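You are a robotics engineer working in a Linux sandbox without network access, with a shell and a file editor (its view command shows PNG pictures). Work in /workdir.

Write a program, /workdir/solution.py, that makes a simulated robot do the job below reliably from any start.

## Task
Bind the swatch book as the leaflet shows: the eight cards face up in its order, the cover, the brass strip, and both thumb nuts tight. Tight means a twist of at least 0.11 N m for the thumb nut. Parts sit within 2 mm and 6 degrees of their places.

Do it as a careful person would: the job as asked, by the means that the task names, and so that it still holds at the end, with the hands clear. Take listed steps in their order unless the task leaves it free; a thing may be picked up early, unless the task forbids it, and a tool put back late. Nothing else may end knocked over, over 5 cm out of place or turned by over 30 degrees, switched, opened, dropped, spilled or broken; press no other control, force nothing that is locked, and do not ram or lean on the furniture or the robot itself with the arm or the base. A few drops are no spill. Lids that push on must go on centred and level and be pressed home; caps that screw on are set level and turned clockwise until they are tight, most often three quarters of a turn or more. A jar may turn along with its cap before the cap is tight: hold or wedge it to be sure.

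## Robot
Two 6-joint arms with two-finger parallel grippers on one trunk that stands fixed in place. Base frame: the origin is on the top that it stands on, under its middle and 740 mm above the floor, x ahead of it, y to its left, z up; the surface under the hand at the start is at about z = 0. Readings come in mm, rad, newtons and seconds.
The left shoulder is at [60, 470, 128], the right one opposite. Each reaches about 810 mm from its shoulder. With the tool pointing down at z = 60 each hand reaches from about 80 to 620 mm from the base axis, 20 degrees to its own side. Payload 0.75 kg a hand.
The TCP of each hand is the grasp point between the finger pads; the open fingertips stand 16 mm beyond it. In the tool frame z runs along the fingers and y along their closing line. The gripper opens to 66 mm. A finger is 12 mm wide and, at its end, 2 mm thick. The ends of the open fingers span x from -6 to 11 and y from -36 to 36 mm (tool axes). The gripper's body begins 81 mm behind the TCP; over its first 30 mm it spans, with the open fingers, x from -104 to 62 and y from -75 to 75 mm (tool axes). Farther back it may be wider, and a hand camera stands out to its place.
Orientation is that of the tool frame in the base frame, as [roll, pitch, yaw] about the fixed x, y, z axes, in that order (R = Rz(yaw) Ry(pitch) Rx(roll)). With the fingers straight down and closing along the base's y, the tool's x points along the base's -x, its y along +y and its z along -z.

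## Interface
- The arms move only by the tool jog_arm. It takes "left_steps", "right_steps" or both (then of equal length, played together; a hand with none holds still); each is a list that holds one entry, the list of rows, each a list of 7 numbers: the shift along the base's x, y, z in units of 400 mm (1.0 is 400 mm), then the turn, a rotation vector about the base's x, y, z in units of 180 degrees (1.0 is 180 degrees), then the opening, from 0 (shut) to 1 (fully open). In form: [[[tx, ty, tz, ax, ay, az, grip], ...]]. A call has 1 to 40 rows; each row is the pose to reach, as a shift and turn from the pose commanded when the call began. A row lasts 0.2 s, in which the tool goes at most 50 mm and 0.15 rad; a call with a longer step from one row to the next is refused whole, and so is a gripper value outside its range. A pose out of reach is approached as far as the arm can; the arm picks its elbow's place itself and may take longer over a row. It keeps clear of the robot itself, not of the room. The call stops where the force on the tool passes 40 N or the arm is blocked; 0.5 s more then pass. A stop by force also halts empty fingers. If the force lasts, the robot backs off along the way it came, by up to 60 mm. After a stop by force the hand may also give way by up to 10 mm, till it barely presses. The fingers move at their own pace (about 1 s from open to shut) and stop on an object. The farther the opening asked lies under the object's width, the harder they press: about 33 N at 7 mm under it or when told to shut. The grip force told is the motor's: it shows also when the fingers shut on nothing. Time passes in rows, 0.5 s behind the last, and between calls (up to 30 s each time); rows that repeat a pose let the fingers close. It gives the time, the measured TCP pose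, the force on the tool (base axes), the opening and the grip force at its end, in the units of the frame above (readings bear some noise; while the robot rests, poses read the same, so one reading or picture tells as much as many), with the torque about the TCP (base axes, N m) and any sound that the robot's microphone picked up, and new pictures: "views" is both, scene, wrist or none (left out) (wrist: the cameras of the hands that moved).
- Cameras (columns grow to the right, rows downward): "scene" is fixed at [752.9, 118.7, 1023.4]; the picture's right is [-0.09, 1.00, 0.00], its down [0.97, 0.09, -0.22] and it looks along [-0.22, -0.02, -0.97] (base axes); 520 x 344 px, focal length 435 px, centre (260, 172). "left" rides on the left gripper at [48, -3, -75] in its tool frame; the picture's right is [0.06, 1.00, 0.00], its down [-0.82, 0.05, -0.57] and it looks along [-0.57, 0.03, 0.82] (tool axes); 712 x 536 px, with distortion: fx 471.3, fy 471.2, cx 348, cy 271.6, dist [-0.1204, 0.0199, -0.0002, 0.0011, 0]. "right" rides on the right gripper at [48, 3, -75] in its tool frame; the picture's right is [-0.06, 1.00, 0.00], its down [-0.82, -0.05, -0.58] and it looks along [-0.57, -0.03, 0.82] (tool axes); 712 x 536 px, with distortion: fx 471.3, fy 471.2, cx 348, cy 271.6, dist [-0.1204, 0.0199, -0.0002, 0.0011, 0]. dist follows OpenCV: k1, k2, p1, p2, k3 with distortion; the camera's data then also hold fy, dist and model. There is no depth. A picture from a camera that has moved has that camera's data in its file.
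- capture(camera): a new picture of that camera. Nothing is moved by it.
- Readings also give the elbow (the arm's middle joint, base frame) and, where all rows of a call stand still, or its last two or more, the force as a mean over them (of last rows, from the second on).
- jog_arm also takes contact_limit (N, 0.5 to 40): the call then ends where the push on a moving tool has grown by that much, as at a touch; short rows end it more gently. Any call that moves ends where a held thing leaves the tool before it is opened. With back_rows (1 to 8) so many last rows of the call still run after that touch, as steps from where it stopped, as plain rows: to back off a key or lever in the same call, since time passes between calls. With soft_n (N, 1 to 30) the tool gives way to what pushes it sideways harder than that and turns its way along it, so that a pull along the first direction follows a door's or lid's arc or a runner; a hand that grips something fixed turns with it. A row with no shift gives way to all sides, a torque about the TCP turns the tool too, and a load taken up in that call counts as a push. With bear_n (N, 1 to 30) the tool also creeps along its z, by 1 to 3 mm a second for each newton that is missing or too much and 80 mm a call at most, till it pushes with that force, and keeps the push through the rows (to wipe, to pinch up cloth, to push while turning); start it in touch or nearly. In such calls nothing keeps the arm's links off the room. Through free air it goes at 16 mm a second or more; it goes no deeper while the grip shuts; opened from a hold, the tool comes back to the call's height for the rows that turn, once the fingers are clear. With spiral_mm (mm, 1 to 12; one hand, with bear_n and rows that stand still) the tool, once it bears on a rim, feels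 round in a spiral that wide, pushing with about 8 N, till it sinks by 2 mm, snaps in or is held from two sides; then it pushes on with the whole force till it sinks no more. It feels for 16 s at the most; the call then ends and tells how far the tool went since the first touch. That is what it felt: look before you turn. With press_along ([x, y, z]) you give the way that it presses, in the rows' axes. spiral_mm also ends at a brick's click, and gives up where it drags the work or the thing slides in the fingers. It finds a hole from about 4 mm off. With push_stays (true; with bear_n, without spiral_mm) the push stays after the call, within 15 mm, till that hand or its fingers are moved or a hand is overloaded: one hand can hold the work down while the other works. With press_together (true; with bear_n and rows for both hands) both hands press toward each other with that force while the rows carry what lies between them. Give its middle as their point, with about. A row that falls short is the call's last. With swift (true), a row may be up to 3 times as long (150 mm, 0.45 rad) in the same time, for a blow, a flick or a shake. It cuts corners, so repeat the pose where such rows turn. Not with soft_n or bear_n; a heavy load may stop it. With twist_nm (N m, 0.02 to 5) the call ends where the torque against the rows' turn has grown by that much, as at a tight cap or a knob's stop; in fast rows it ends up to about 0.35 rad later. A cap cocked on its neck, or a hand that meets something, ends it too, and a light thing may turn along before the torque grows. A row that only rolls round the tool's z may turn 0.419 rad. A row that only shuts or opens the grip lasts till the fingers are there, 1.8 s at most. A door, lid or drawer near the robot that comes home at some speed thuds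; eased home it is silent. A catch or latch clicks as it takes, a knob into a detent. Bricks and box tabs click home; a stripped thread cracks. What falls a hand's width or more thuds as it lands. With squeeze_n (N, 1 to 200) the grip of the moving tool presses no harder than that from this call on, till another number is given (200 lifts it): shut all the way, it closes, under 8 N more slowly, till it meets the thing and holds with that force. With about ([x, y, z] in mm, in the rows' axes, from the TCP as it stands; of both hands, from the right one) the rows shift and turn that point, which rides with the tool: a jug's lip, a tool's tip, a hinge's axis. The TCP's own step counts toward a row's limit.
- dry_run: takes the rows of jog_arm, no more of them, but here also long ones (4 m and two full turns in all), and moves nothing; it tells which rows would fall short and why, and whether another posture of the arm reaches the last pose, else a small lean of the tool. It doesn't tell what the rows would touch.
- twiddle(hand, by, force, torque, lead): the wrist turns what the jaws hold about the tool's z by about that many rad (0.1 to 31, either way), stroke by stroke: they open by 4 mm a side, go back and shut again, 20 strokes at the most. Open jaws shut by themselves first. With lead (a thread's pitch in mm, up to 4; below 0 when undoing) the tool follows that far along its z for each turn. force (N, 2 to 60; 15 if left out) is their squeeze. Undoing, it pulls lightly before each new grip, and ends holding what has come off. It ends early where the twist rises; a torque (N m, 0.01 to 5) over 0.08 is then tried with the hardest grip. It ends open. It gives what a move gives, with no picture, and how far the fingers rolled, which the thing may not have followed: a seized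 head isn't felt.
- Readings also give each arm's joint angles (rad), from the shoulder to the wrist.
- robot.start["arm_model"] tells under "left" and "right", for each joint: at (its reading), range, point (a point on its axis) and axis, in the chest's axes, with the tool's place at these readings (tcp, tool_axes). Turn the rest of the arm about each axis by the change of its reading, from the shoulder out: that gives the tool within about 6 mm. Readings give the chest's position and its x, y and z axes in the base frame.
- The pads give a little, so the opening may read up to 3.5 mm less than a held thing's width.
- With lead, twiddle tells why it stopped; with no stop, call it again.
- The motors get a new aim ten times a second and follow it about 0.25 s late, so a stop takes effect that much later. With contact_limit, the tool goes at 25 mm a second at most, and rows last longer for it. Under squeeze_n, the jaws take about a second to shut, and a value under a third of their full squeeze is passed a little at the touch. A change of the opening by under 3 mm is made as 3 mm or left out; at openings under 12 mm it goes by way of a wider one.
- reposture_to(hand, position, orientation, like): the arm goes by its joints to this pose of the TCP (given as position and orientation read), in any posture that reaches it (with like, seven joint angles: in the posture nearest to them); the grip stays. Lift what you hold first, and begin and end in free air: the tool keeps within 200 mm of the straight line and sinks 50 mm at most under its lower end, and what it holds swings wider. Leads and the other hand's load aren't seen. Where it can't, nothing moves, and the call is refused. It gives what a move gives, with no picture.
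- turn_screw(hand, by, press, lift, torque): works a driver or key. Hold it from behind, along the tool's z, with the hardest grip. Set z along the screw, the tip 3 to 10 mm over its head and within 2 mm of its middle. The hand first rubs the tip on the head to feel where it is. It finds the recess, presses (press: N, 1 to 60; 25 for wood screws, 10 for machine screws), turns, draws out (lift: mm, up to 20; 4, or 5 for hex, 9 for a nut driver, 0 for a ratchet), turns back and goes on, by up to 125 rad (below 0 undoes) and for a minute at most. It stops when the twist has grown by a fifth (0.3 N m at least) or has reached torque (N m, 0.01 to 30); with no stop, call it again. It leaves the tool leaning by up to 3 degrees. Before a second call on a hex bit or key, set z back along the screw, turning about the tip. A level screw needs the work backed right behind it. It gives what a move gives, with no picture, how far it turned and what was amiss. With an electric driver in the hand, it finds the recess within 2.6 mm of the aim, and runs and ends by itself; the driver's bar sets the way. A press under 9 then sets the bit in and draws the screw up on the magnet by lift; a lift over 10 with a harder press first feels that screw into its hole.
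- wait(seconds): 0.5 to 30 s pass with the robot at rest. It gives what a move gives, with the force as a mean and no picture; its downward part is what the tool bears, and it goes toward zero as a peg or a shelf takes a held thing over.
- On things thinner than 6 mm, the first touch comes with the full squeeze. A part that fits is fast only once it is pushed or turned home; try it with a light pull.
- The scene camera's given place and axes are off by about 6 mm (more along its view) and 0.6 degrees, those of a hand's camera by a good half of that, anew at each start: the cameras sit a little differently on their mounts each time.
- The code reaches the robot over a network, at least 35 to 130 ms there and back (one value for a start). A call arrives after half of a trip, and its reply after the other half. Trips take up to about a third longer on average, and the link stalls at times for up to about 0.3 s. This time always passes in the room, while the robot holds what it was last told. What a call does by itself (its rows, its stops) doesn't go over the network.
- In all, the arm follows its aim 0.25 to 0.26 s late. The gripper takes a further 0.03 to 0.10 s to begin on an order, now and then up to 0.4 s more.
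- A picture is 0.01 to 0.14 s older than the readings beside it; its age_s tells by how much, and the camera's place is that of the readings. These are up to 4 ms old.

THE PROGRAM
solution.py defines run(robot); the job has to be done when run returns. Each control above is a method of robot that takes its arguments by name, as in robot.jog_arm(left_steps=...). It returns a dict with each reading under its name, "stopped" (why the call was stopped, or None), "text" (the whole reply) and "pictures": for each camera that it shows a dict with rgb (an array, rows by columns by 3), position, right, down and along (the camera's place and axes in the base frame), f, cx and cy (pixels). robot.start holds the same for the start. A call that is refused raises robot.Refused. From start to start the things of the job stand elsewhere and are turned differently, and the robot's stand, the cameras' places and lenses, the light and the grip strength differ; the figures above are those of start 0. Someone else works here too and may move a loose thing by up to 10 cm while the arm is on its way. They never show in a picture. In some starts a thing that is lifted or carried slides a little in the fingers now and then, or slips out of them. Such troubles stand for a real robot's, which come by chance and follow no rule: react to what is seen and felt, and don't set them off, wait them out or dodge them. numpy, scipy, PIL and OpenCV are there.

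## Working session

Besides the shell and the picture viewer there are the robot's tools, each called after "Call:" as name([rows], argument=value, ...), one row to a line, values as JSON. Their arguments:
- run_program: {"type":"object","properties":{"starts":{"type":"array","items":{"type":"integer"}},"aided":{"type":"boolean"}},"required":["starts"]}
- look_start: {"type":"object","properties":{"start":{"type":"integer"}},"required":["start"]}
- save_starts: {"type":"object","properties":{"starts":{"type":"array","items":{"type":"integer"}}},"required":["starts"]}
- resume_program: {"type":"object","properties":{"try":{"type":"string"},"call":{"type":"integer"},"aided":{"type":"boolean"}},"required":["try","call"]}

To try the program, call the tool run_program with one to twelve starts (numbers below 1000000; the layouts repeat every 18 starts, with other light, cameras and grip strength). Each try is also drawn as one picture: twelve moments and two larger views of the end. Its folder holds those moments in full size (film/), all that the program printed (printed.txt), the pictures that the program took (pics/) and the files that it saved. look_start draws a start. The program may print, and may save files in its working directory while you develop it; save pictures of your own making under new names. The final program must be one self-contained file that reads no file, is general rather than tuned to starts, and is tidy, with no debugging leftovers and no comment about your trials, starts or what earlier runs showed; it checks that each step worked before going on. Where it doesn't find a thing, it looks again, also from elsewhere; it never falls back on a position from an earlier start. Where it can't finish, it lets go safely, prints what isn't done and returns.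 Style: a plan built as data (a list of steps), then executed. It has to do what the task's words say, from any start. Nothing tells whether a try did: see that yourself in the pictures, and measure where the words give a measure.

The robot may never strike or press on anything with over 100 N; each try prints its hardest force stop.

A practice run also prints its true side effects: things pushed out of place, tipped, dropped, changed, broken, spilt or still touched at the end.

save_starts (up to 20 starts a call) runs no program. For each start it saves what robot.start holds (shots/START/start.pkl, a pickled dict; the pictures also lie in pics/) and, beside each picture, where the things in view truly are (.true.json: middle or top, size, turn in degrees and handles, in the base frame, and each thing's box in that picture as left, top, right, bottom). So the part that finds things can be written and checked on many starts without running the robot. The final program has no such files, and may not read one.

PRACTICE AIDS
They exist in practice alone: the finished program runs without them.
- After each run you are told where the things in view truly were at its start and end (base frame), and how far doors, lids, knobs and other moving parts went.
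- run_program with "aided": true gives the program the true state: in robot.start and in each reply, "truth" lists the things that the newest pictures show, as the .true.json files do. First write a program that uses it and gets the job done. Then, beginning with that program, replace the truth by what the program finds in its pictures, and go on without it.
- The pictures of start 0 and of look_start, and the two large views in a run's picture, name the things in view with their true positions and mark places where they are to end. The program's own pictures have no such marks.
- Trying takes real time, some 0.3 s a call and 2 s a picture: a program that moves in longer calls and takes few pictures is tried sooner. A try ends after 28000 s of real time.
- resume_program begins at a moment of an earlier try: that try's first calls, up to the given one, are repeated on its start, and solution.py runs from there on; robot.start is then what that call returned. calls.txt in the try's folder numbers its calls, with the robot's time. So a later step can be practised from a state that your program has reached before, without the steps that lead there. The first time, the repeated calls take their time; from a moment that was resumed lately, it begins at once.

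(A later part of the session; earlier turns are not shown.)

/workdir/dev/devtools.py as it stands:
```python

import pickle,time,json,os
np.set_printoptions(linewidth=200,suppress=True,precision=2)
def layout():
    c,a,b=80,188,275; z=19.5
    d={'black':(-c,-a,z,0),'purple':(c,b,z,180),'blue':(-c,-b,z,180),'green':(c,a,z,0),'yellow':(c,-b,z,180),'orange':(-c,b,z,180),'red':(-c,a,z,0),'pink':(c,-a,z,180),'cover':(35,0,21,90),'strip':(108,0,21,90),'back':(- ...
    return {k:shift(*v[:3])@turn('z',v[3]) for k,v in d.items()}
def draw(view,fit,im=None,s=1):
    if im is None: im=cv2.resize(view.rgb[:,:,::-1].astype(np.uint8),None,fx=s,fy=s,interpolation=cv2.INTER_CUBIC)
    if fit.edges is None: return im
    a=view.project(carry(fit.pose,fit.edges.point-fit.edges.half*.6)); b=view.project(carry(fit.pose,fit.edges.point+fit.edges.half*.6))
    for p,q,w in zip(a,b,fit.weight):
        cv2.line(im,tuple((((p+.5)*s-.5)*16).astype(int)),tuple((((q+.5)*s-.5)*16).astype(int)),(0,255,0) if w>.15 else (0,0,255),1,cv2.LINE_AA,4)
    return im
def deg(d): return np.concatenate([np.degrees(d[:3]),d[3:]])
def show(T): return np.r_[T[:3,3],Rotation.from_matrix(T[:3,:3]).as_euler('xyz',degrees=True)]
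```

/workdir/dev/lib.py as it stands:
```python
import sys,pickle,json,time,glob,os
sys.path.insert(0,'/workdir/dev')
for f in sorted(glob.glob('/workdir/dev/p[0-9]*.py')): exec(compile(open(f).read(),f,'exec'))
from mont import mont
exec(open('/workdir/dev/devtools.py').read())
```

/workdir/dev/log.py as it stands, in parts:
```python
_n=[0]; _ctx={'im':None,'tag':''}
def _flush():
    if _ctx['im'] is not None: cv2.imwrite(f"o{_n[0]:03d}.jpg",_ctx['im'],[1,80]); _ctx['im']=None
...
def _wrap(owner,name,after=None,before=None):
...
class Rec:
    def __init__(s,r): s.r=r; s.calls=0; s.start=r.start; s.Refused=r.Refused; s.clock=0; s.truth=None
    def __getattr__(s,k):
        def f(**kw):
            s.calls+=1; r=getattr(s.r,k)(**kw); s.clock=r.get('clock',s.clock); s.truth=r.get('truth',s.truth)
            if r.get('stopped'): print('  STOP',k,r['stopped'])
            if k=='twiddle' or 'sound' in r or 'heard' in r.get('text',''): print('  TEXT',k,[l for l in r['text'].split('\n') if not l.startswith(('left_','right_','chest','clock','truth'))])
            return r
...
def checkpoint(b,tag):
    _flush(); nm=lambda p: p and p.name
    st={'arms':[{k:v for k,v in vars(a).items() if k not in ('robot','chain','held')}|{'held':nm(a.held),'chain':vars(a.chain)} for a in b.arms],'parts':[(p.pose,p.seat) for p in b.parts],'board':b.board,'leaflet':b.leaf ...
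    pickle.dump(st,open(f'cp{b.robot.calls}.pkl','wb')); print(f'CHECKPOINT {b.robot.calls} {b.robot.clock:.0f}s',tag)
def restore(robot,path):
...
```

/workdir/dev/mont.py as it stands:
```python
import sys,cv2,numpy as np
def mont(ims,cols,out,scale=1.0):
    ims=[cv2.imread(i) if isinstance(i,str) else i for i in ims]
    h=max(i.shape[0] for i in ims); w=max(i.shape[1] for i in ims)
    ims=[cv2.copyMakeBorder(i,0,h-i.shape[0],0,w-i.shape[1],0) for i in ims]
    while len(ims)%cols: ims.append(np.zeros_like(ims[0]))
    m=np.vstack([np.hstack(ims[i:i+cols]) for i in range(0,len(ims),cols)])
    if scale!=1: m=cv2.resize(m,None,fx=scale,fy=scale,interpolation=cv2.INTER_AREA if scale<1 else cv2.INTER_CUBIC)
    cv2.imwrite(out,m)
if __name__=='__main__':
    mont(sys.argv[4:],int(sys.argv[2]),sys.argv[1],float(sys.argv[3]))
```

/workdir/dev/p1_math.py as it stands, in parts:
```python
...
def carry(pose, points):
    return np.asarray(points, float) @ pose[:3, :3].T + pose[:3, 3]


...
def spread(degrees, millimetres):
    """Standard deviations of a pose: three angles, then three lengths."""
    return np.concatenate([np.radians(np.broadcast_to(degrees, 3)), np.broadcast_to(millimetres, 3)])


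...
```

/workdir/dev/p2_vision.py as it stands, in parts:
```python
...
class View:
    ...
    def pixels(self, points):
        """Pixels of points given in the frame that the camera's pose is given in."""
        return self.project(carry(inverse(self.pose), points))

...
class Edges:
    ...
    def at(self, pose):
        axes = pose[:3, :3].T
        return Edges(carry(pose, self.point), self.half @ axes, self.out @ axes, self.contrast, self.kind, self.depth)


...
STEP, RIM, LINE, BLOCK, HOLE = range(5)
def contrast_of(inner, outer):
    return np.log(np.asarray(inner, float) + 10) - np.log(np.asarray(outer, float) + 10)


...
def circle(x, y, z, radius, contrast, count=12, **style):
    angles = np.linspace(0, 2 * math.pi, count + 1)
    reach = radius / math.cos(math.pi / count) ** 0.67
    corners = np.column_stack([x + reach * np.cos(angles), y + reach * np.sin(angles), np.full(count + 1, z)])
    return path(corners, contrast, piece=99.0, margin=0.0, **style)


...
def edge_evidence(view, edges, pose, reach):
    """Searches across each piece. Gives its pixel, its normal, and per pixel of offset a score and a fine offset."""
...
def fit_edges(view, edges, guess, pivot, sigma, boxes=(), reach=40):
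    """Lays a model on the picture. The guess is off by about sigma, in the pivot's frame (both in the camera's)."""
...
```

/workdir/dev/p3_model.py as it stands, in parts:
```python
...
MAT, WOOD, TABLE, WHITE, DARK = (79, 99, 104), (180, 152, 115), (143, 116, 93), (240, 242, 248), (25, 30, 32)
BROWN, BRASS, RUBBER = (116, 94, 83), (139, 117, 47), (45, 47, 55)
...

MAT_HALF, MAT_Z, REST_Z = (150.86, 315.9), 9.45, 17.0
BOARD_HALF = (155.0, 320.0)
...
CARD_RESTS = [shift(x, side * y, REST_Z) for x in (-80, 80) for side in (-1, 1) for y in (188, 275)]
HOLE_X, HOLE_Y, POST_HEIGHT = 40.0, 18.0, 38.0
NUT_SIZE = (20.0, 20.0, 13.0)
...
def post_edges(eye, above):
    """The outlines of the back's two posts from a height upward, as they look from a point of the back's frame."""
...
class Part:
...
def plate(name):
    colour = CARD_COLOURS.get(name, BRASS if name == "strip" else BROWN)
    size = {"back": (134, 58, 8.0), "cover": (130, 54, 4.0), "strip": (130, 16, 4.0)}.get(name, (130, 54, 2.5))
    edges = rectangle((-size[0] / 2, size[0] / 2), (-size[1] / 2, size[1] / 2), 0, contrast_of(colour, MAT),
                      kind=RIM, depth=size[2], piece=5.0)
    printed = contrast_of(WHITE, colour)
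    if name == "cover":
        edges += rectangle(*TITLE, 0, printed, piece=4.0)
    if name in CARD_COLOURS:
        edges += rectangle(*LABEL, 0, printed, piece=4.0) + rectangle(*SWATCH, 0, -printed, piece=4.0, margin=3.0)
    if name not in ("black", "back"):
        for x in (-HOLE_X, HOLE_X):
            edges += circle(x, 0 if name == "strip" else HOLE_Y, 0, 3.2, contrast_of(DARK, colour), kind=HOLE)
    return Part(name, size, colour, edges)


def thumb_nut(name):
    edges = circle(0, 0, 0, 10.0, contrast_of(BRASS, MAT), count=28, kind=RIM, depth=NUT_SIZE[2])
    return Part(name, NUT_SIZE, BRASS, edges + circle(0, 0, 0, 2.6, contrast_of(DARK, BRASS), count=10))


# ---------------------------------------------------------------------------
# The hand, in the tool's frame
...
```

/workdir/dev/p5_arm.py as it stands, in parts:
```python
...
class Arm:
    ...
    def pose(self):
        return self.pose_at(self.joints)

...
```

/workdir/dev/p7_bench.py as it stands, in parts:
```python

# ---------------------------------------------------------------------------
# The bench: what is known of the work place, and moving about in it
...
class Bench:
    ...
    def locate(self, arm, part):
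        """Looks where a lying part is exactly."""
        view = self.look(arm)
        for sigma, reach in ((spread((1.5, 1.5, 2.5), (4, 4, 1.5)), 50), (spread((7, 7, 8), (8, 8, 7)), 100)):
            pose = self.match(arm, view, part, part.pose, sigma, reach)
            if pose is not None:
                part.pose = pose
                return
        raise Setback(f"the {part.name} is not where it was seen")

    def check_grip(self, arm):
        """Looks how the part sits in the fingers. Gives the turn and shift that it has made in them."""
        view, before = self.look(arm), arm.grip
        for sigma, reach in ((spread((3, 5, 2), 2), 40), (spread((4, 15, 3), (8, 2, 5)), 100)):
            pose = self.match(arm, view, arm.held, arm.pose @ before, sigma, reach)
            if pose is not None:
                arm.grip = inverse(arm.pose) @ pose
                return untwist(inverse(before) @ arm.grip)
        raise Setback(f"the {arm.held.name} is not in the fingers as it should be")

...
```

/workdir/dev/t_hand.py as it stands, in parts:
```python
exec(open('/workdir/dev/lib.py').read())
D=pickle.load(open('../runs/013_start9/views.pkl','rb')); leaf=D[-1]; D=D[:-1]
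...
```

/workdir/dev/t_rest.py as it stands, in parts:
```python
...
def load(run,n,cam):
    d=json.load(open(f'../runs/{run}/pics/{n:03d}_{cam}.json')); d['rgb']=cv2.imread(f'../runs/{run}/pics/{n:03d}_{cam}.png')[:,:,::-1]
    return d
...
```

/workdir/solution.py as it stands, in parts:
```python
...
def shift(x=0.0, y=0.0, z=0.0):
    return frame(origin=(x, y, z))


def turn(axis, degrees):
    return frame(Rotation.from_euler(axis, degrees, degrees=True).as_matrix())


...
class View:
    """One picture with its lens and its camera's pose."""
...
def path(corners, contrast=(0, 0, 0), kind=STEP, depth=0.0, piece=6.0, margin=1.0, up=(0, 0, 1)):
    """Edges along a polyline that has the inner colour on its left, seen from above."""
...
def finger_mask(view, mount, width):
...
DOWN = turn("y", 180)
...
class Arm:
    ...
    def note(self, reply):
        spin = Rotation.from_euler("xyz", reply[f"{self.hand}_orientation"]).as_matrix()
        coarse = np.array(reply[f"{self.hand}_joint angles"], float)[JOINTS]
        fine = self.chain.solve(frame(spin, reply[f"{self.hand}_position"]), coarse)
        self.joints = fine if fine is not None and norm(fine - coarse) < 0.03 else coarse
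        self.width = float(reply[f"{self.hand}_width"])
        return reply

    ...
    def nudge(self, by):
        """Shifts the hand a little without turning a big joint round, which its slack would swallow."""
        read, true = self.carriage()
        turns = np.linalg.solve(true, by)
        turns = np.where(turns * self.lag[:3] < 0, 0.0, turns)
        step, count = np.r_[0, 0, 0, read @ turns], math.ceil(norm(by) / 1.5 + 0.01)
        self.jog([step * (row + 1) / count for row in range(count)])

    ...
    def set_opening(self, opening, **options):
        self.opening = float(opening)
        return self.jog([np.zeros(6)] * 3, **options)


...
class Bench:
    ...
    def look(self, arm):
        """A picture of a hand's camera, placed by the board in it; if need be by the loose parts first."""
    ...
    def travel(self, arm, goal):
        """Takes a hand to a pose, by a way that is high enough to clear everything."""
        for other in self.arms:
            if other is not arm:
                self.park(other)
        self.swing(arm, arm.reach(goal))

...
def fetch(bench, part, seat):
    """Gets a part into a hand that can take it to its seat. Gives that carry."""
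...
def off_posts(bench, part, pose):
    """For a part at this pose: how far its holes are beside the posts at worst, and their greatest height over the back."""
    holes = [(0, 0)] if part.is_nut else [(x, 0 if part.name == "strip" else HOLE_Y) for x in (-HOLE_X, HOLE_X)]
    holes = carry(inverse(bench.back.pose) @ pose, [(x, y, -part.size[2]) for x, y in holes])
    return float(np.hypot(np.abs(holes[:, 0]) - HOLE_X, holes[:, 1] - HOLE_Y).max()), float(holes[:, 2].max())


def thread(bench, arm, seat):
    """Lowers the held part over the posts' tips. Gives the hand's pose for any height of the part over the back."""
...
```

View /tmp/m.png

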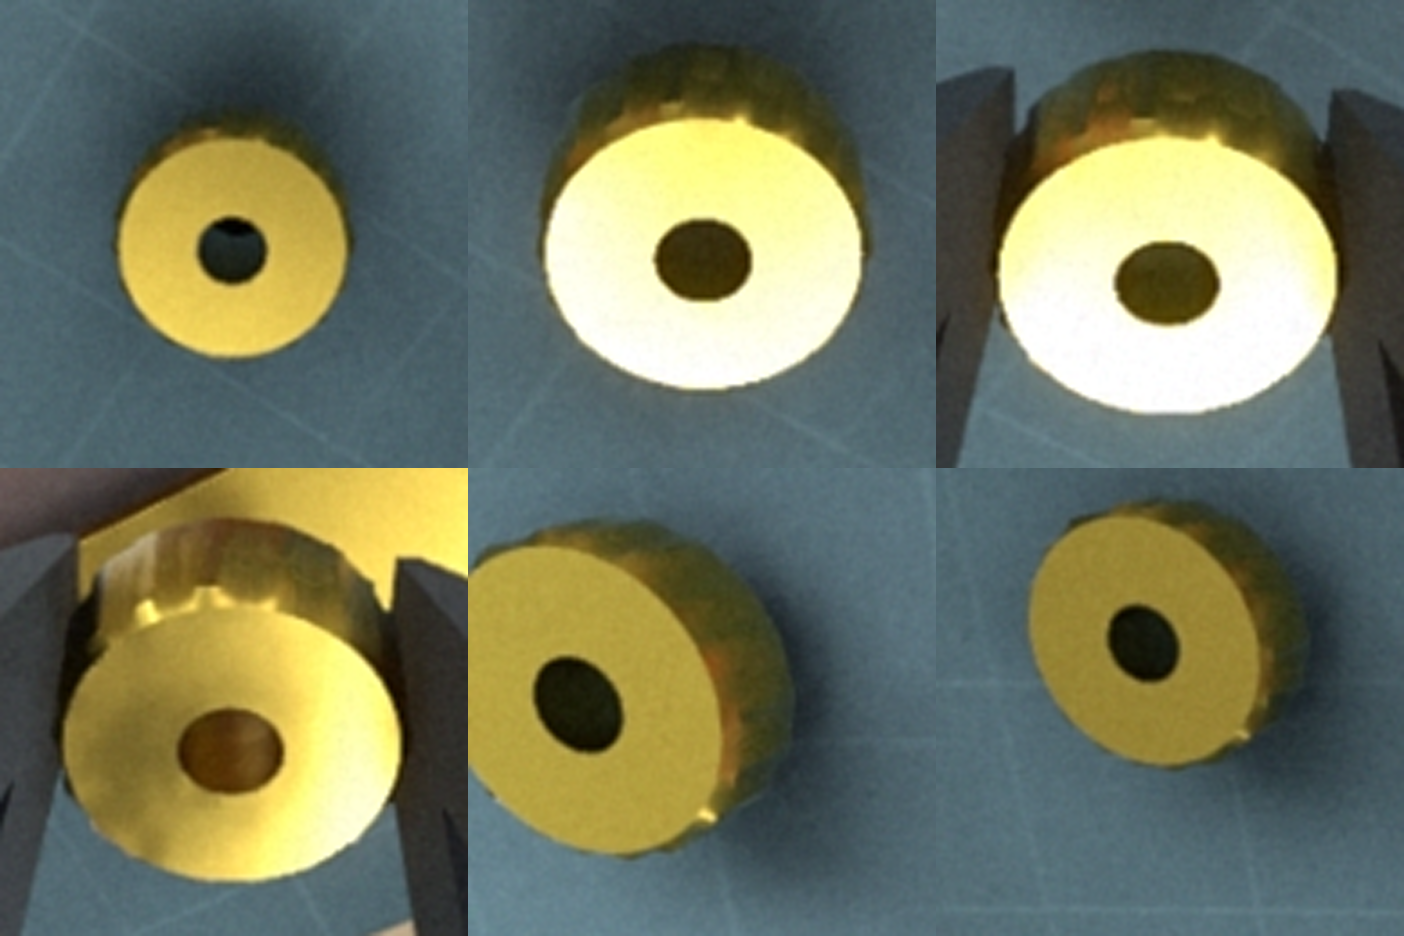

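```bash
cd /workdir/dev && cat >> log.py <<'E'
_looks=[]
def _keep(v,b,a):
    _looks.append({'n':_n[0],'cap':a.robot.caps,'hand':a.hand,'pose':v.pose,'tool':a.pose,'width':a.width,'mount':a.mount,'held':a.held and a.held.name,'grip':a.grip,'parts':{p.name:(p.pose,p.seat) for p in b.parts},'who':[sys._getframe(i).f_code.co_name for i in (2,3)]})
    pickle.dump(_looks,open('looks.pkl','wb'))
_wrap(Bench,'look',_keep)
E
python3 - <<'E'
s=open('/workdir/dev/log.py').read()
s=s.replace("s.calls=0; s.start","s.calls=0; s.caps=0; s.start").replace("s.calls+=1; r=","s.calls+=1; s.caps+=k=='capture'; r=")
open('/workdir/dev/log.py','w').write(s)
E
cat >> lib.py <<'E'
def looks(run):
    L=pickle.load(open(f'/workdir/runs/{run}/looks.pkl','rb')); fs=sorted(glob.glob(f'/workdir/runs/{run}/pics/*.png'),key=lambda f:int(os.path.basename(f).split('_')[0]))
    caps=max(l['cap'] for l in L); calls=[l for l in open(f'/workdir/runs/{run}/calls.txt')]
    fs=[f for f in fs if not os.path.basename(f).startswith('000_')]
    for l in L: l['file']=fs[l['cap']-1] if len(fs)>=l['cap'] else None
    return L
def view_of(l):
    d=json.load(open(l['file'][:-4]+'.json')); d['rgb']=cv2.imread(l['file'])[:,:,::-1]; v=View(d); v.pose=l['pose']; v.blocked=finger_mask(v,l['mount'],l['width']); return v
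E
cat > x8.py <<'E'

def run(robot):
    robot=Rec(robot); b=restore(robot,'/workdir/runs/016_start0/cp646.pkl'); L,R=b.arms
    def P(x,y,z,yaw,lean): return shift(x,y,z)@turn('z',yaw)@DOWN@turn('y',lean)
    L.set_opening(34)
    for T in [P(-105,117,70,-60,0),P(-105,117,45,-60,0),P(-105,117,50,30,0),P(-105,117,50,-150,0),P(-105,117,50,-60,30),P(-93,40,85,-60,0),P(-93,40,85,0,0),P(-93,40,85,-150,0),P(-93,-40,85,-60,0),P(-93,-40,85,-150,0),P(-93,-40,85,30,0)]:
        b.travel(L,T); b.look(L)
    _flush()
E
cat p[1-9]*.py devtools.py log.py x8.py > ../solution.py; sed -n '644,648p' ../runs/016_start0/calls.txt
```

```text
644 1110.7 s jog_arm
645 1112.9 s jog_arm
646 1113.0 s capture
647 1117.1 s jog_arm
648 1120.9 s jog_arm
```

Call:
resume_program(try="016_start0", call=646, aided=true)

```text
start 0: the program ran to its end; ended at 1175 s after 31 calls; force stops 0; side effects: none; picture: runs/017_start0/film.png
truly, at the start (base frame, mm): black swatch card middle [380.0, -88.0, 18.0], turned 0.0 degrees; purple swatch card middle [540.0, 375.0, 18.0], turned 180.0 degrees; blue swatch card middle [380.0, -175.0, 18.0], turned 180.0 degrees; green swatch card middle [540.0, 288.0, 18.0], turned 0.0 degrees; yellow swatch card middle [540.0, -175.0, 18.0], turned 180.0 degrees; orange swatch card middle [380.0, 375.0, 18.0], turned 180.0 degrees; red swatch card middle [380.0, 288.0, 18.0], turned 0.0 degrees; pink swatch card middle [540.0, -88.0, 18.0], turned 180.0 degrees; swatch book cover middle [495.0, 100.0, 19.0], turned 90.0 degrees; brass strip middle [568.0, 100.0, 19.0], turned 90.0 degrees; thumb nut middle [315.0, -23.0, 16.0], turned -88.0 degrees; thumb nut middle [356.0, 217.0, 16.0], turned 23.0 degrees; swatch book leaflet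 middle [178.0, 74.0, 133.0], turned 93.0 degrees; swatch book back middle [385.0, 100.0, 32.0], turned 90.0 degrees; swatch work board middle [460.0, 100.0, 9.0], turned 90.0 degrees
truly, at the end (base frame, mm): black swatch card middle [385.0, 98.0, 18.0], turned 89.0 degrees; purple swatch card middle [384.0, 100.0, 21.0], turned 90.0 degrees; blue swatch card middle [384.0, 99.0, 23.0], turned 90.0 degrees; green swatch card middle [384.0, 99.0, 25.0], turned 90.0 degrees; yellow swatch card middle [384.0, 98.0, 28.0], turned 90.0 degrees; orange swatch card middle [384.0, 99.0, 30.0], turned 90.0 degrees; red swatch card middle [384.0, 100.0, 33.0], turned 90.0 degrees; pink swatch card middle [385.0, 98.0, 35.0], turned 90.0 degrees; swatch book cover middle [385.0, 99.0, 38.0], turned 90.0 degrees; brass strip middle [366.0, 98.0, 42.0], turned 90.0 degrees; thumb nut middle [356.0, 217.0, 16.0], turned 23.0 degrees; swatch book back middle [385.0, 99.0, 32.0], turned 90.0 degrees; swatch work board middle [460.0, 100.0, 9.0], turned 90.0 degrees; swatch book leaflet middle [178.0, 74.0, 133.0], turned 93.0 degrees
  o1 register r24 102 0.70 d [ 0.16 -0.1  -0.11  0.22  0.22 -0.05]
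  o2 register r24 65 0.71 d [ 0.18 -0.02  0.02  0.02  0.46 -0.35]
  o3 register r24 133 0.79 d [-0.02  0.01  0.03 -0.07  0.16  0.05]
  o4 register r24 63 0.94 d [-0.06 -0.15  0.07 -0.04 -0.18  0.16]
  o5 register r24 72 0.91 d [ 0.23  0.08  0.13  0.02  0.44 -0.2 ]
  o6 register r24 110 0.72 d [-0.02 -0.03  0.05  0.08  0.05  0.2 ]
  o7 register r24 172 0.75 d [-0.05 -0.08 -0.02  0.07 -0.09  0.02]
  o8 register r24 72 0.86 d [ 0.02 -0.22 -0.06  0.07  0.22  0.  ]
  o9 register r24 138 0.76 d [-0.05 -0.03  0.09 -0.01  0.   -0.1 ]
  o10 register r24 66 0.81 d [-0.03 -0.08 -0.04  0.1   0.04  0.08]
  o11 register r24 183 0.77 d [-0.01 -0.1   0.06  0.16 -0.15  0.08]
```

```bash
cd /workdir/dev && sed -i 's/(130, 54, 2.5)/(130, 54, 2.4)/' p3_model.py && ls ../runs/017_start0/pics | head -8 && cat > t_nut.py <<'E'
exec(open('/workdir/dev/lib.py').read())
from scipy.optimize import least_squares
L=looks('017_start0'); obs=[]
for l in L[:5]:
    v=view_of(l)
    E=circle(0,0,0,9.0,contrast_of((230,200,80),(70,80,60)),count=36,kind=RIM)+circle(0,0,0,2.75,contrast_of(DARK,BRASS),count=16)
    g=inverse(v.pose)@shift(-104.5,117,22.3)
    f=fit_edges(v,E,g,g,spread(.01,(3,3,2)),(),30); print(f.share,show(v.pose@f.pose))
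    px,n,sc,off=edge_evidence(v,f.edges,f.pose,3); ch=sc.argmax(1); r=np.arange(len(ch)); ok=sc[r,ch]>.4
    obs.append((v,(px+n*off[r,ch][:,None])[ok],(np.hypot(*f.edges.point[:,:2].T)>5)[ok]))
def res(p):
    out=[]
    for v,px,big in obs:
        u=cv2.undistortPoints(px[:,None].astype(float),np.array([[v.focal[0],0,v.centre[0]],[0,v.focal[1],v.centre[1]],[0,0,1]]),v.distortion)[:,0]
        d=np.c_[u,np.ones(len(u))]@v.pose[:3,:3].T; e=v.pose[:3,3]; q=e+d*((p[2]-e[2])/d[:,2])[:,None]
        out.append(np.hypot(q[:,0]-p[0],q[:,1]-p[1])-np.where(big,p[3],p[4]))
    return np.concatenate(out)
r=least_squares(res,[-104.5,117,22.3,9,2.75],loss='soft_l1',f_scale=.1); print(r.x,res(r.x).std())
ims=[]
for l in L[5:]:
    v=view_of(l); B=l['parts']['back'][0]; x=40 if l['tool'][1,3]>0 else -40
    p=v.pixels(carry(B,[(x,18,33)]))[0].astype(int); s=4.5
    im=cv2.resize(v.rgb[p[1]-50:p[1]+50,p[0]-50:p[0]+50,::-1].astype(np.uint8),None,fx=s,fy=s,interpolation=cv2.INTER_CUBIC)
    E=post_edges((inverse(B)@v.pose)[:3,3],27.2).at(B)
    for q in v.pixels(E.point): cv2.circle(im,tuple(((q-p+50.5)*s-.5).astype(int)),1,(0,0,255),-1)
    ims.append(im)
mont(ims,3,'/tmp/m.png')
E
python3 t_nut.py
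```

```text
703_left.json
703_left.png
707_left.json
707_left.png
709_left.json
709_left.png
711_left.json
711_left.png
0.11538461538461539 [-103.71  117.18   22.49   -0.     -0.     -0.  ]
0.23076923076923078 [-106.48  121.3    20.96   -0.      0.     -0.  ]
0.8269230769230769 [-107.85  114.4    33.16    0.     -0.      0.  ]
1.0 [-107.02  118.25   22.95    0.      0.      0.  ]
0.09615384615384616 [-106.29  120.74   22.42   -0.     -0.     -0.  ]
[-106.28  118.8    24.08    9.27    3.15] 1.577784777336621
```

View /tmp/m.png

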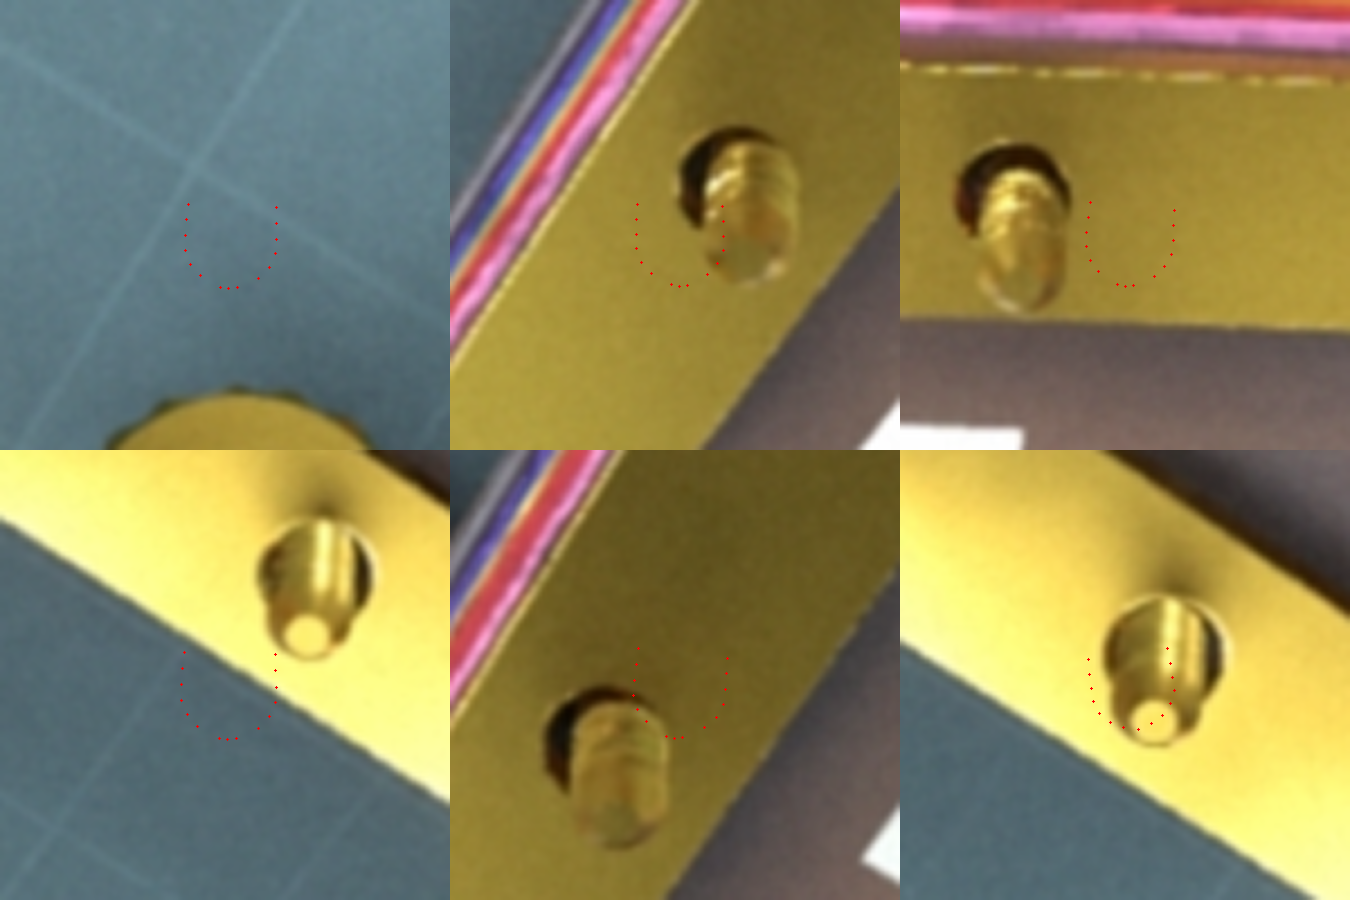

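```bash
cd /workdir/dev && python3 - <<'E'
s=open('lib.py').read()
s=s.replace("fs=[f for f in fs if not os.path.basename(f).startswith('000_')]","first=os.path.basename(fs[0]).split('_')[0]; fs=[f for f in fs if not os.path.basename(f).startswith(first+'_')]")
open('lib.py','w').write(s)
E
python3 t_nut.py
```

```text
0.9038461538461539 [-104.46  118.     25.48   -0.     -0.      0.  ]
0.8461538461538461 [-104.65  118.33   25.52   -0.     -0.      0.  ]
1.0 [-105.18  116.19   25.25    0.     -0.      0.  ]
1.0 [-102.89  117.7    25.03   -0.      0.      0.  ]
0.9038461538461539 [-103.96  116.93   25.12    0.     -0.      0.  ]
[-103.94  117.01   22.22    9.27    2.85] 0.15834197500721142
```

View /tmp/m.png

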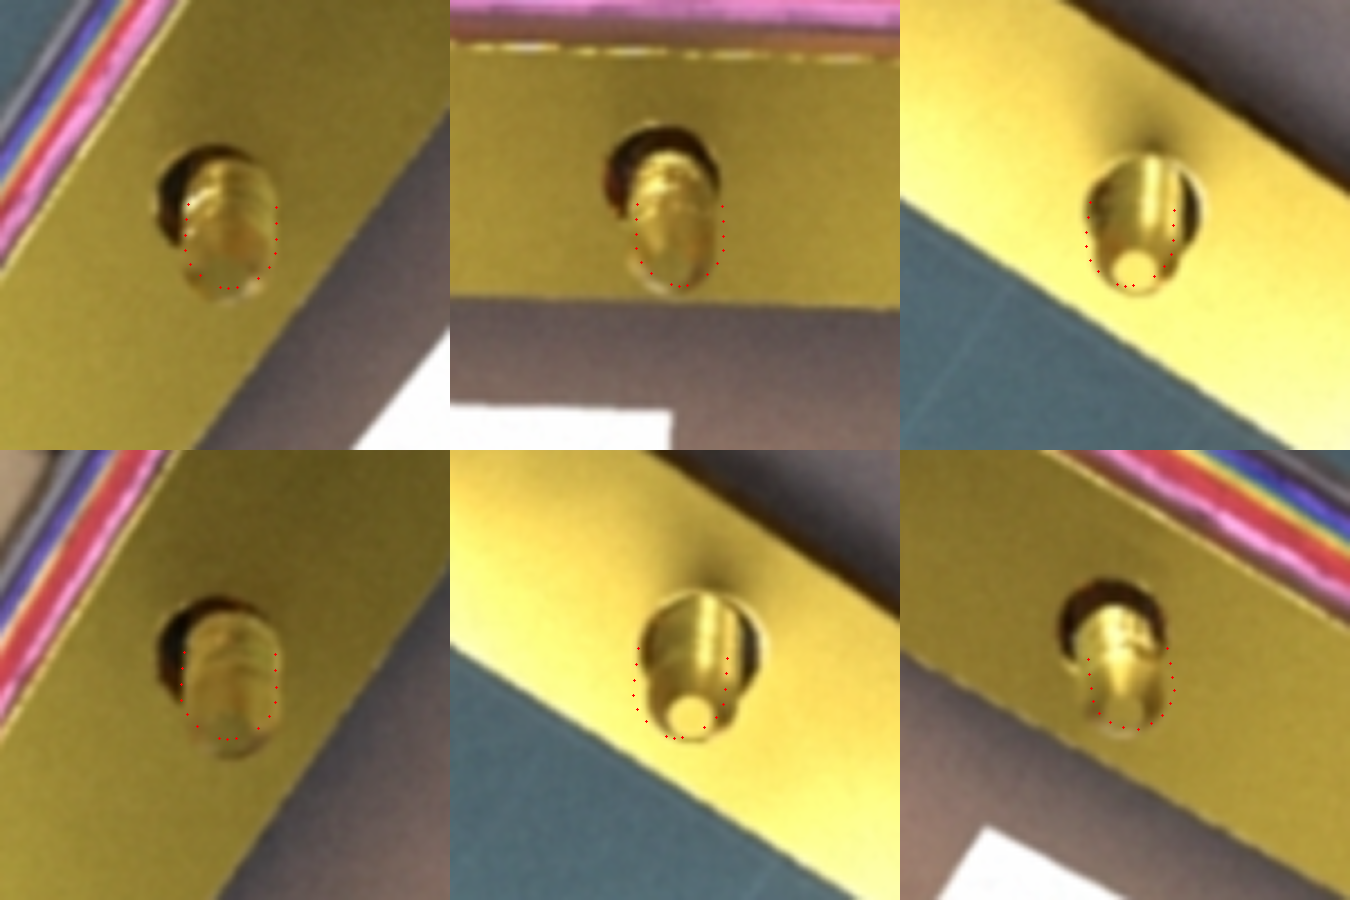

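```bash
cd /workdir/runs/015_start0/pics; ls *right.png | tail -3; python3 - <<'E'
import cv2,glob,sys
sys.path.insert(0,'/workdir/dev'); from mont import mont
fs=sorted(glob.glob('*right.png'))[-2:]
ims=[]
for f,(x,y) in zip(fs,[(461,180),(413,65)]):
    im=cv2.imread(f)[y-50:y+50,x-50:x+50]; ims.append(cv2.resize(im,None,fx=7,fy=7,interpolation=cv2.INTER_CUBIC))
mont(ims,2,'/tmp/m.png')
E
```

```text
072_right.png
078_right.png
089_right.png
```

View /tmp/m.png

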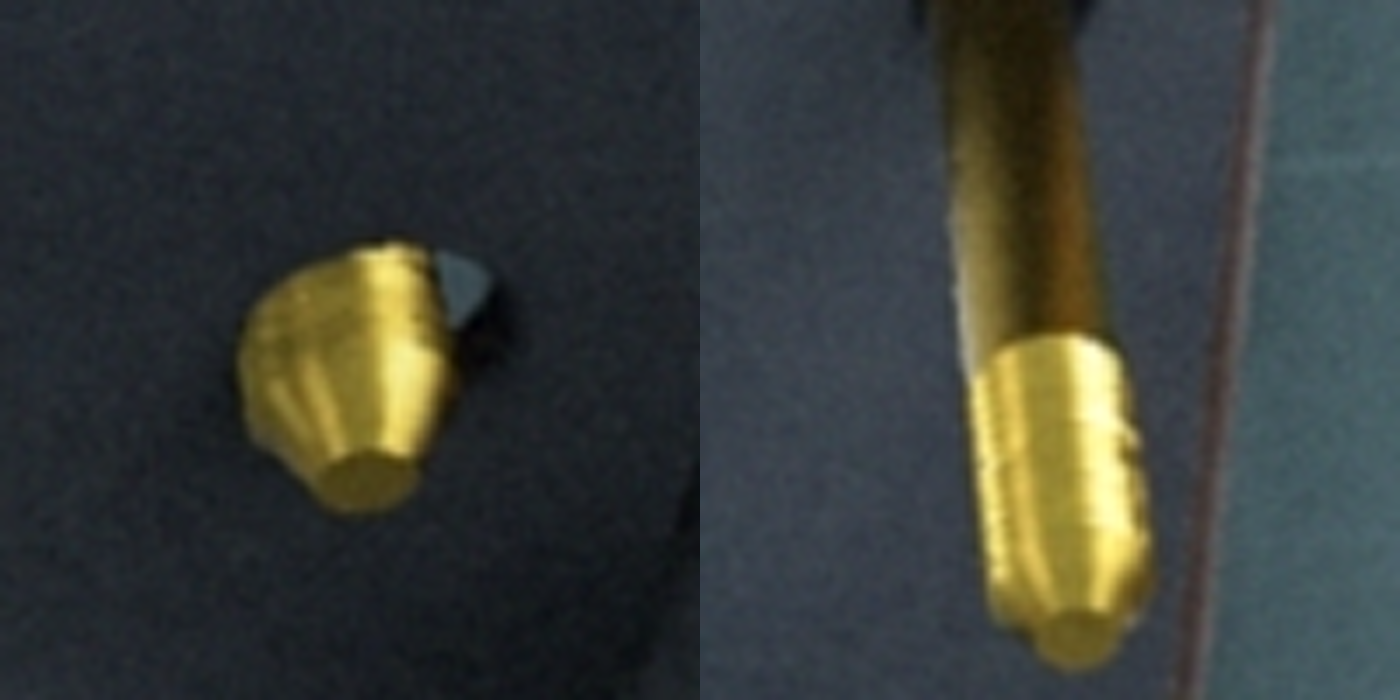

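```bash
cd /workdir/dev && python3 - <<'E'
s=open('p3_model.py').read()
a=s.index("def thumb_nut"); b=s.index("# ------",a)
s=s[:a]+'''def thumb_nut(name):
    face = circle(0, 0, 0, 9.27, contrast_of((190, 160, 65), (75, 80, 60)), count=32, kind=RIM)
    return Part(name, NUT_SIZE, BRASS, face + circle(0, 0, 0, 2.85, contrast_of(DARK, BRASS), count=16, kind=RIM))


'''+s[b:]
s=s.replace("40.0, 18.0, 38.0","40.0, 18.0, 38.4").replace("MAT_Z, REST_Z = (150.86, 315.9), 9.45","MAT_Z, REST_Z = (150.86, 315.9), 9.4")
open('p3_model.py','w').write(s)
s=open('p7_bench.py').read()
s=s.replace('''        for sigma, reach in ((spread((1.5, 1.5, 2.5), (4, 4, 1.5)), 50), (spread((7, 7, 8), (8, 8, 7)), 100)):''','''        near = spread(0.5, (4, 4, 0.15)) if part.is_nut else spread((1.5, 1.5, 2.5), (4, 4, 1.5))
        for sigma, reach in ((near, 50), (spread((7, 7, 8), (8, 8, 7)), 100)):''')
s=s.replace('''        for sigma, reach in ((spread((3, 5, 2), 2), 40), (spread((4, 15, 3), (8, 2, 5)), 100)):''','''        near = spread(1, (2, 2, 0.3)) if arm.held.is_nut else spread((3, 5, 2), 2)
        for sigma, reach in ((near, 40), (spread((4, 15, 3), (8, 2, 5)), 100)):''')
open('p7_bench.py','w').write(s)
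E
cat > x8.py <<'E'

def run(robot):
    robot=Rec(robot); b=restore(robot,'/workdir/runs/016_start0/cp646.pkl'); L,R=b.arms
    h=0
    for p in b.plates.values(): h+=p.size[2]; p.seat[2,3]=h; p.pose=b.back.pose@p.seat
    def tr(): print('   truth',[(t['centre'],t['yaw'],t['tilt']) for t in robot.truth if 'nut' in t['name'] or 'back' in t['name']])
    try:
        nut=b.nuts[0]
        leg=fetch(b,nut,shift(-HOLE_X,HOLE_Y,b.stack_height+13)); arm,seat=leg.arm,inverse(b.back.pose)@leg.to
        print('grip',show(inverse(arm.grip))); tr()
        over=thread(b,arm,seat); tr(); checkpoint(b,'threaded')
        for k in range(3):
            arm.nudge((0,0,-1.5)); r=robot.wait(seconds=.5); print(r['left_force'],r['left_wrist_torque']); b.check_grip(arm); off_posts(b,nut,arm.pose@arm.grip); tr()
        checkpoint(b,'down')
        for k in range(2):
            r=robot.twiddle(hand='left',by=6.3,force=15,torque=.2,lead=1.0); arm.note(r); print(r['text']); print(show(arm.pose)); b.look(arm); tr()
    finally: checkpoint(b,'end')
E
cat p[1-9]*.py devtools.py log.py x8.py > ../solution.py
```

```text
(no output)
```

Call:
resume_program(try="016_start0", call=646, aided=true)

```text
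start 0: the program ran to its end; ended at 1217 s after 45 calls; force stops 0; side effects: swatch nut is still touched; picture: runs/018_start0/film.png
truly, at the start (base frame, mm): black swatch card middle [380.0, -88.0, 18.0], turned 0.0 degrees; purple swatch card middle [540.0, 375.0, 18.0], turned 180.0 degrees; blue swatch card middle [380.0, -175.0, 18.0], turned 180.0 degrees; green swatch card middle [540.0, 288.0, 18.0], turned 0.0 degrees; yellow swatch card middle [540.0, -175.0, 18.0], turned 180.0 degrees; orange swatch card middle [380.0, 375.0, 18.0], turned 180.0 degrees; red swatch card middle [380.0, 288.0, 18.0], turned 0.0 degrees; pink swatch card middle [540.0, -88.0, 18.0], turned 180.0 degrees; swatch book cover middle [495.0, 100.0, 19.0], turned 90.0 degrees; brass strip middle [568.0, 100.0, 19.0], turned 90.0 degrees; thumb nut middle [315.0, -23.0, 16.0], turned -88.0 degrees; thumb nut middle [356.0, 217.0, 16.0], turned 23.0 degrees; swatch book leaflet middle [178.0, 74.0, 133.0], turned 93.0 degrees; swatch book back middle [385.0, 100.0, 32.0], turned 90.0 degrees; swatch work board middle [460.0, 100.0, 9.0], turned 90.0 degrees
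truly, at the end (base frame, mm): black swatch card middle [385.0, 99.0, 19.0], turned 90.0 degrees; yellow swatch card middle [383.0, 99.0, 28.0], turned 90.0 degrees; pink swatch card middle [384.0, 99.0, 35.0], turned 90.0 degrees; swatch book cover middle [384.0, 100.0, 38.0], turned 90.0 degrees; brass strip middle [365.0, 99.0, 42.0], turned 90.0 degrees; thumb nut middle [315.0, -23.0, 16.0], turned -88.0 degrees; thumb nut middle [366.0, 59.0, 56.0], turned -42.0 degrees; swatch book back middle [384.0, 99.0, 32.0], turned 90.0 degrees; swatch work board middle [460.0, 100.0, 9.0], turned 90.0 degrees; swatch book leaflet middle [178.0, 74.0, 133.0], turned 93.0 degrees
.91    0.09   -0.39 -150.03]
   truth [([315.0, -23.0, 16.0], -88.0, 0), ([366.0, 59.0, 56.0], -41.0, 0), ([384.0, 99.0, 32.0], 90.0, 0)]
CHECKPOINT 687 1171s down
  STOP twiddle the arm has no room for the strokes
  TEXT twiddle ['fingers rolled: 0.052', 'strokes: 3', 'stopped: the arm has no room for the strokes']
clock: 1194.1
left_position: [368.8, 69.4, 66.1]
left_orientation: [-3.096, 0.045, -0.855]
left_force: [2.4, -2.4, 1.1]
left_wrist_torque: [-0.08, 0.11, 0.01]
left_width: 19.3
left_grip_force: 13.0
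left_joint angles: [0.93, 0.625, 0.0, 1.185, -0.044, 1.381, -3.058]
left_elbow: [194.0, 290.0, 336.0]
right_position: [387.0, -470.0, 197.2]
right_orientation: [-3.129, -0.058, -3.131]
right_force: [0.4, -0.7, 0.2]
right_wrist_torque: [-0.01, 0.0, 0.0]
right_width: 66.1
right_grip_force: 0.1
right_joint angles: [0.007, -0.063, 0.0, 1.749, -0.014, 1.513, -0.002]
right_elbow: [100.1, -470.0, 431.1]
chest position: [0.1, 0.0, 127.9]
chest axes: [[1.0, 0.0, 0.0], [0.0, 1.0, 0.0], [0.0, 0.0, 1.0]]
fingers rolled: 0.052
strokes: 3
stopped: the arm has no room for the strokes
[ -94.7   -38.41   67.53 -179.04   -0.55  -46.93]
  o10 register r24 64 0.91 d [-0.03 -0.15 -0.06 -0.14 -0.65  0.37]
   truth [([315.0, -23.0, 16.0], -88.0, 0), ([366.0, 60.0, 56.0], -42.0, 0), ([384.0, 100.0, 32.0], 90.0, 0)]
  STOP twiddle the arm has no room for the strokes
  TEXT twiddle ['fingers rolled: 0.052', 'strokes: 3', 'stopped: the arm has no room for the strokes']
clock: 1217.2
left_position: [367.9, 69.5, 64.5]
left_orientation: [-3.089, 0.044, -0.86]
left_force: [-3.7, 7.3, 0.3]
left_wrist_torque: [-0.15, -0.15, 0.08]
left_width: 19.3
left_grip_force: 12.6
left_joint angles: [0.934, 0.623, 0.0, 1.194, -0.049, 1.372, -3.06]
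left_elbow: [192.9, 290.1, 337.1]
right_position: [387.0, -470.0, 197.2]
right_orientation: [-3.129, -0.058, -3.131]
right_force: [0.1, 1.1, -0.2]
right_wrist_torque: [0.01, 0.01, -0.01]
right_width: 66.1
right_grip_force: 0.0
right_joint angles: [0.007, -0.063, 0.0, 1.749, -0.014, 1.513, -0.002]
right_elbow: [100.1, -470.0, 431.1]
chest position: [0.1, 0.0, 127.9]
chest axes: [[1.0, 0.0, 0.0], [0.0, 1.0, 0.0], [0.0, 0.0, 1.0]]
fingers rolled: 0.052
strokes: 3
stopped: the arm has no room for the strokes
[ -96.    -38.93   66.09 -178.77   -0.72  -47.37]
  o11 register r24 65 0.92 d [-0.08 -0.06  0.01 -0.04 -0.12  0.07]
   truth [([315.0, -23.0, 16.0], -88.0, 0), ([366.0, 59.0, 56.0], -42.0, 1), ([384.0, 99.0, 32.0], 90.0, 1)]
CHECKPOINT 691 1217s end
```

```bash
cd /workdir/runs/018_start0; head -40 printed.txt | cut -c1-170; python3 /workdir/dev/mont.py /tmp/m.png 3 0.75 o003.jpg o004.jpg o005.jpg o006.jpg o009.jpg o010.jpg
```

```text
== first thumb nut left c0.0 lean-0 off2 from [-105.    117.     22.45    0.      0.      0.  ] 
  o1 register r24 86 0.96 d [-0.02 -0.11  0.04  0.58 -0.07  0.09]
  o1 match first  r50 48 1.00 d [ 0.01  0.01  0.    1.11  0.09 -0.01]
[656 1133s] come_down left [ 0.04 -0.14 -0.11 -0.14  0.21 -0.66]
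  o2 register r24 63 0.95 d [-0.08 -0.16 -0.01 -0.03 -0.12 -0.13]
  o2 match first  r50 48 1.00 d [ 0.    0.03 -0.   -0.01 -0.06 -0.01]
[660 1137s] sink left [ 0.02 -0.03 -0.06 -0.12 -1.03 -0.45]
[661 1139s] grip 18.8 17.4
  o3 register r24 57 0.95 d [-0.03 -0.18  0.08 -0.17 -0.    0.4 ]
  o3 match first  r40 37 1.00 d [ 0.03  0.1  -0.   -0.56  0.79  0.01]
grip [  0.45   0.23   5.94 179.91  -0.14  30.06]
   truth [([315.0, -23.0, 16.0], -88.0, 0), ([356.0, 218.0, 38.0], 23.0, 0), ([385.0, 99.0, 32.0], 90.0, 0)]
  o4 register r24 54 0.92 d [-0.   -0.14 -0.01 -0.22 -0.28  0.15]
  o4 match first  r40 34 0.94 d [ 0.15 -0.06 -0.    0.02  0.03 -0.01]
[673 1160s] come_down left [0.39 0.76 0.18 0.21 0.12 0.47]
  o5 register r24 50 0.93 d [ 0.04 -0.    0.02  0.08 -0.22 -0.12]
  o5 match first  r40 35 0.95 d [-0.14 -0.06  0.    0.01 -0.05 -0.  ]
     off_posts 0.39 h 41.3 [ -40.23   18.34   54.31    0.32   -0.77 -150.18]
[675 1162s] sink left [ 0.5   0.54  0.17  1.02 -0.32  0.69]
[677 1164s] sink left [0.53 0.59 0.15 0.31 0.4  0.38]
  o6 register r24 47 0.92 d [-0.06 -0.08  0.01  0.27  0.09 -0.13]
  o6 match first  r40 35 0.95 d [-0.15 -0.08  0.    0.45  0.26  0.  ]
     off_posts 0.79 h 34.0 [ -40.59   17.85   46.97    0.11   -0.83 -150.15]
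   truth [([315.0, -23.0, 16.0], -88.0, 0), ([366.0, 59.0, 57.0], -41.0, 1), ([384.0, 99.0, 32.0], 90.0, 0)]
CHECKPOINT 678 1164s threaded
[3.0, -2.8, 5.4] [0.11, 0.06, -0.08]
  o7 register r24 48 0.96 d [-0.06 -0.06  0.03  0.15  0.09 -0.08]
  o7 match first  r40 35 0.95 d [-0.03  0.3   0.    0.07  0.04  0.04]
     off_posts 0.99 h 33.0 [ -40.78   17.68   45.99    0.15   -0.63 -150.14]
   truth [([315.0, -23.0, 16.0], -88.0, 0), ([366.0, 59.0, 56.0], -41.0, 0), ([384.0, 99.0, 32.0], 90.0, 0)]
[1.6, -0.7, 7.6] [0.14, 0.11, -0.05]
  o8 register r24 45 0.90 d [ 0.02 -0.04  0.03  0.11  0.13 -0.08]
  o8 match first  r40 35 0.95 d [-0.06  0.12  0.    0.02  0.01  0.03]
     off_posts 1.04 h 32.9 [ -40.86   17.65   45.9     0.09   -0.51 -150.14]
   truth [([315.0, -23.0, 16.0], -88.0, 0), ([366.0, 59.0, 56.0], -41.0, 0), ([384.0, 99.0, 32.0], 90.0, 0)]
[2.6, -1.5, 8.8] [0.12, 0.1, -0.06]
  o9 register r24 48 0.96 d [ 0.02 -0.04 -0.08  0.02  0.1  -0.06]
  o9 match first  r40 35 0.95 d [0.01 0.13 0.   0.   0.01 0.02]
     off_posts 1.00 h 32.9 [ -40.84   17.63   45.91    0.09   -0.39 -150.03]
   truth [([315.0, -23.0, 16.0], -88.0, 0), ([366.0, 59.0, 56.0], -41.0, 0), ([384.0, 99.0, 32.0], 90.0, 0)]
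```

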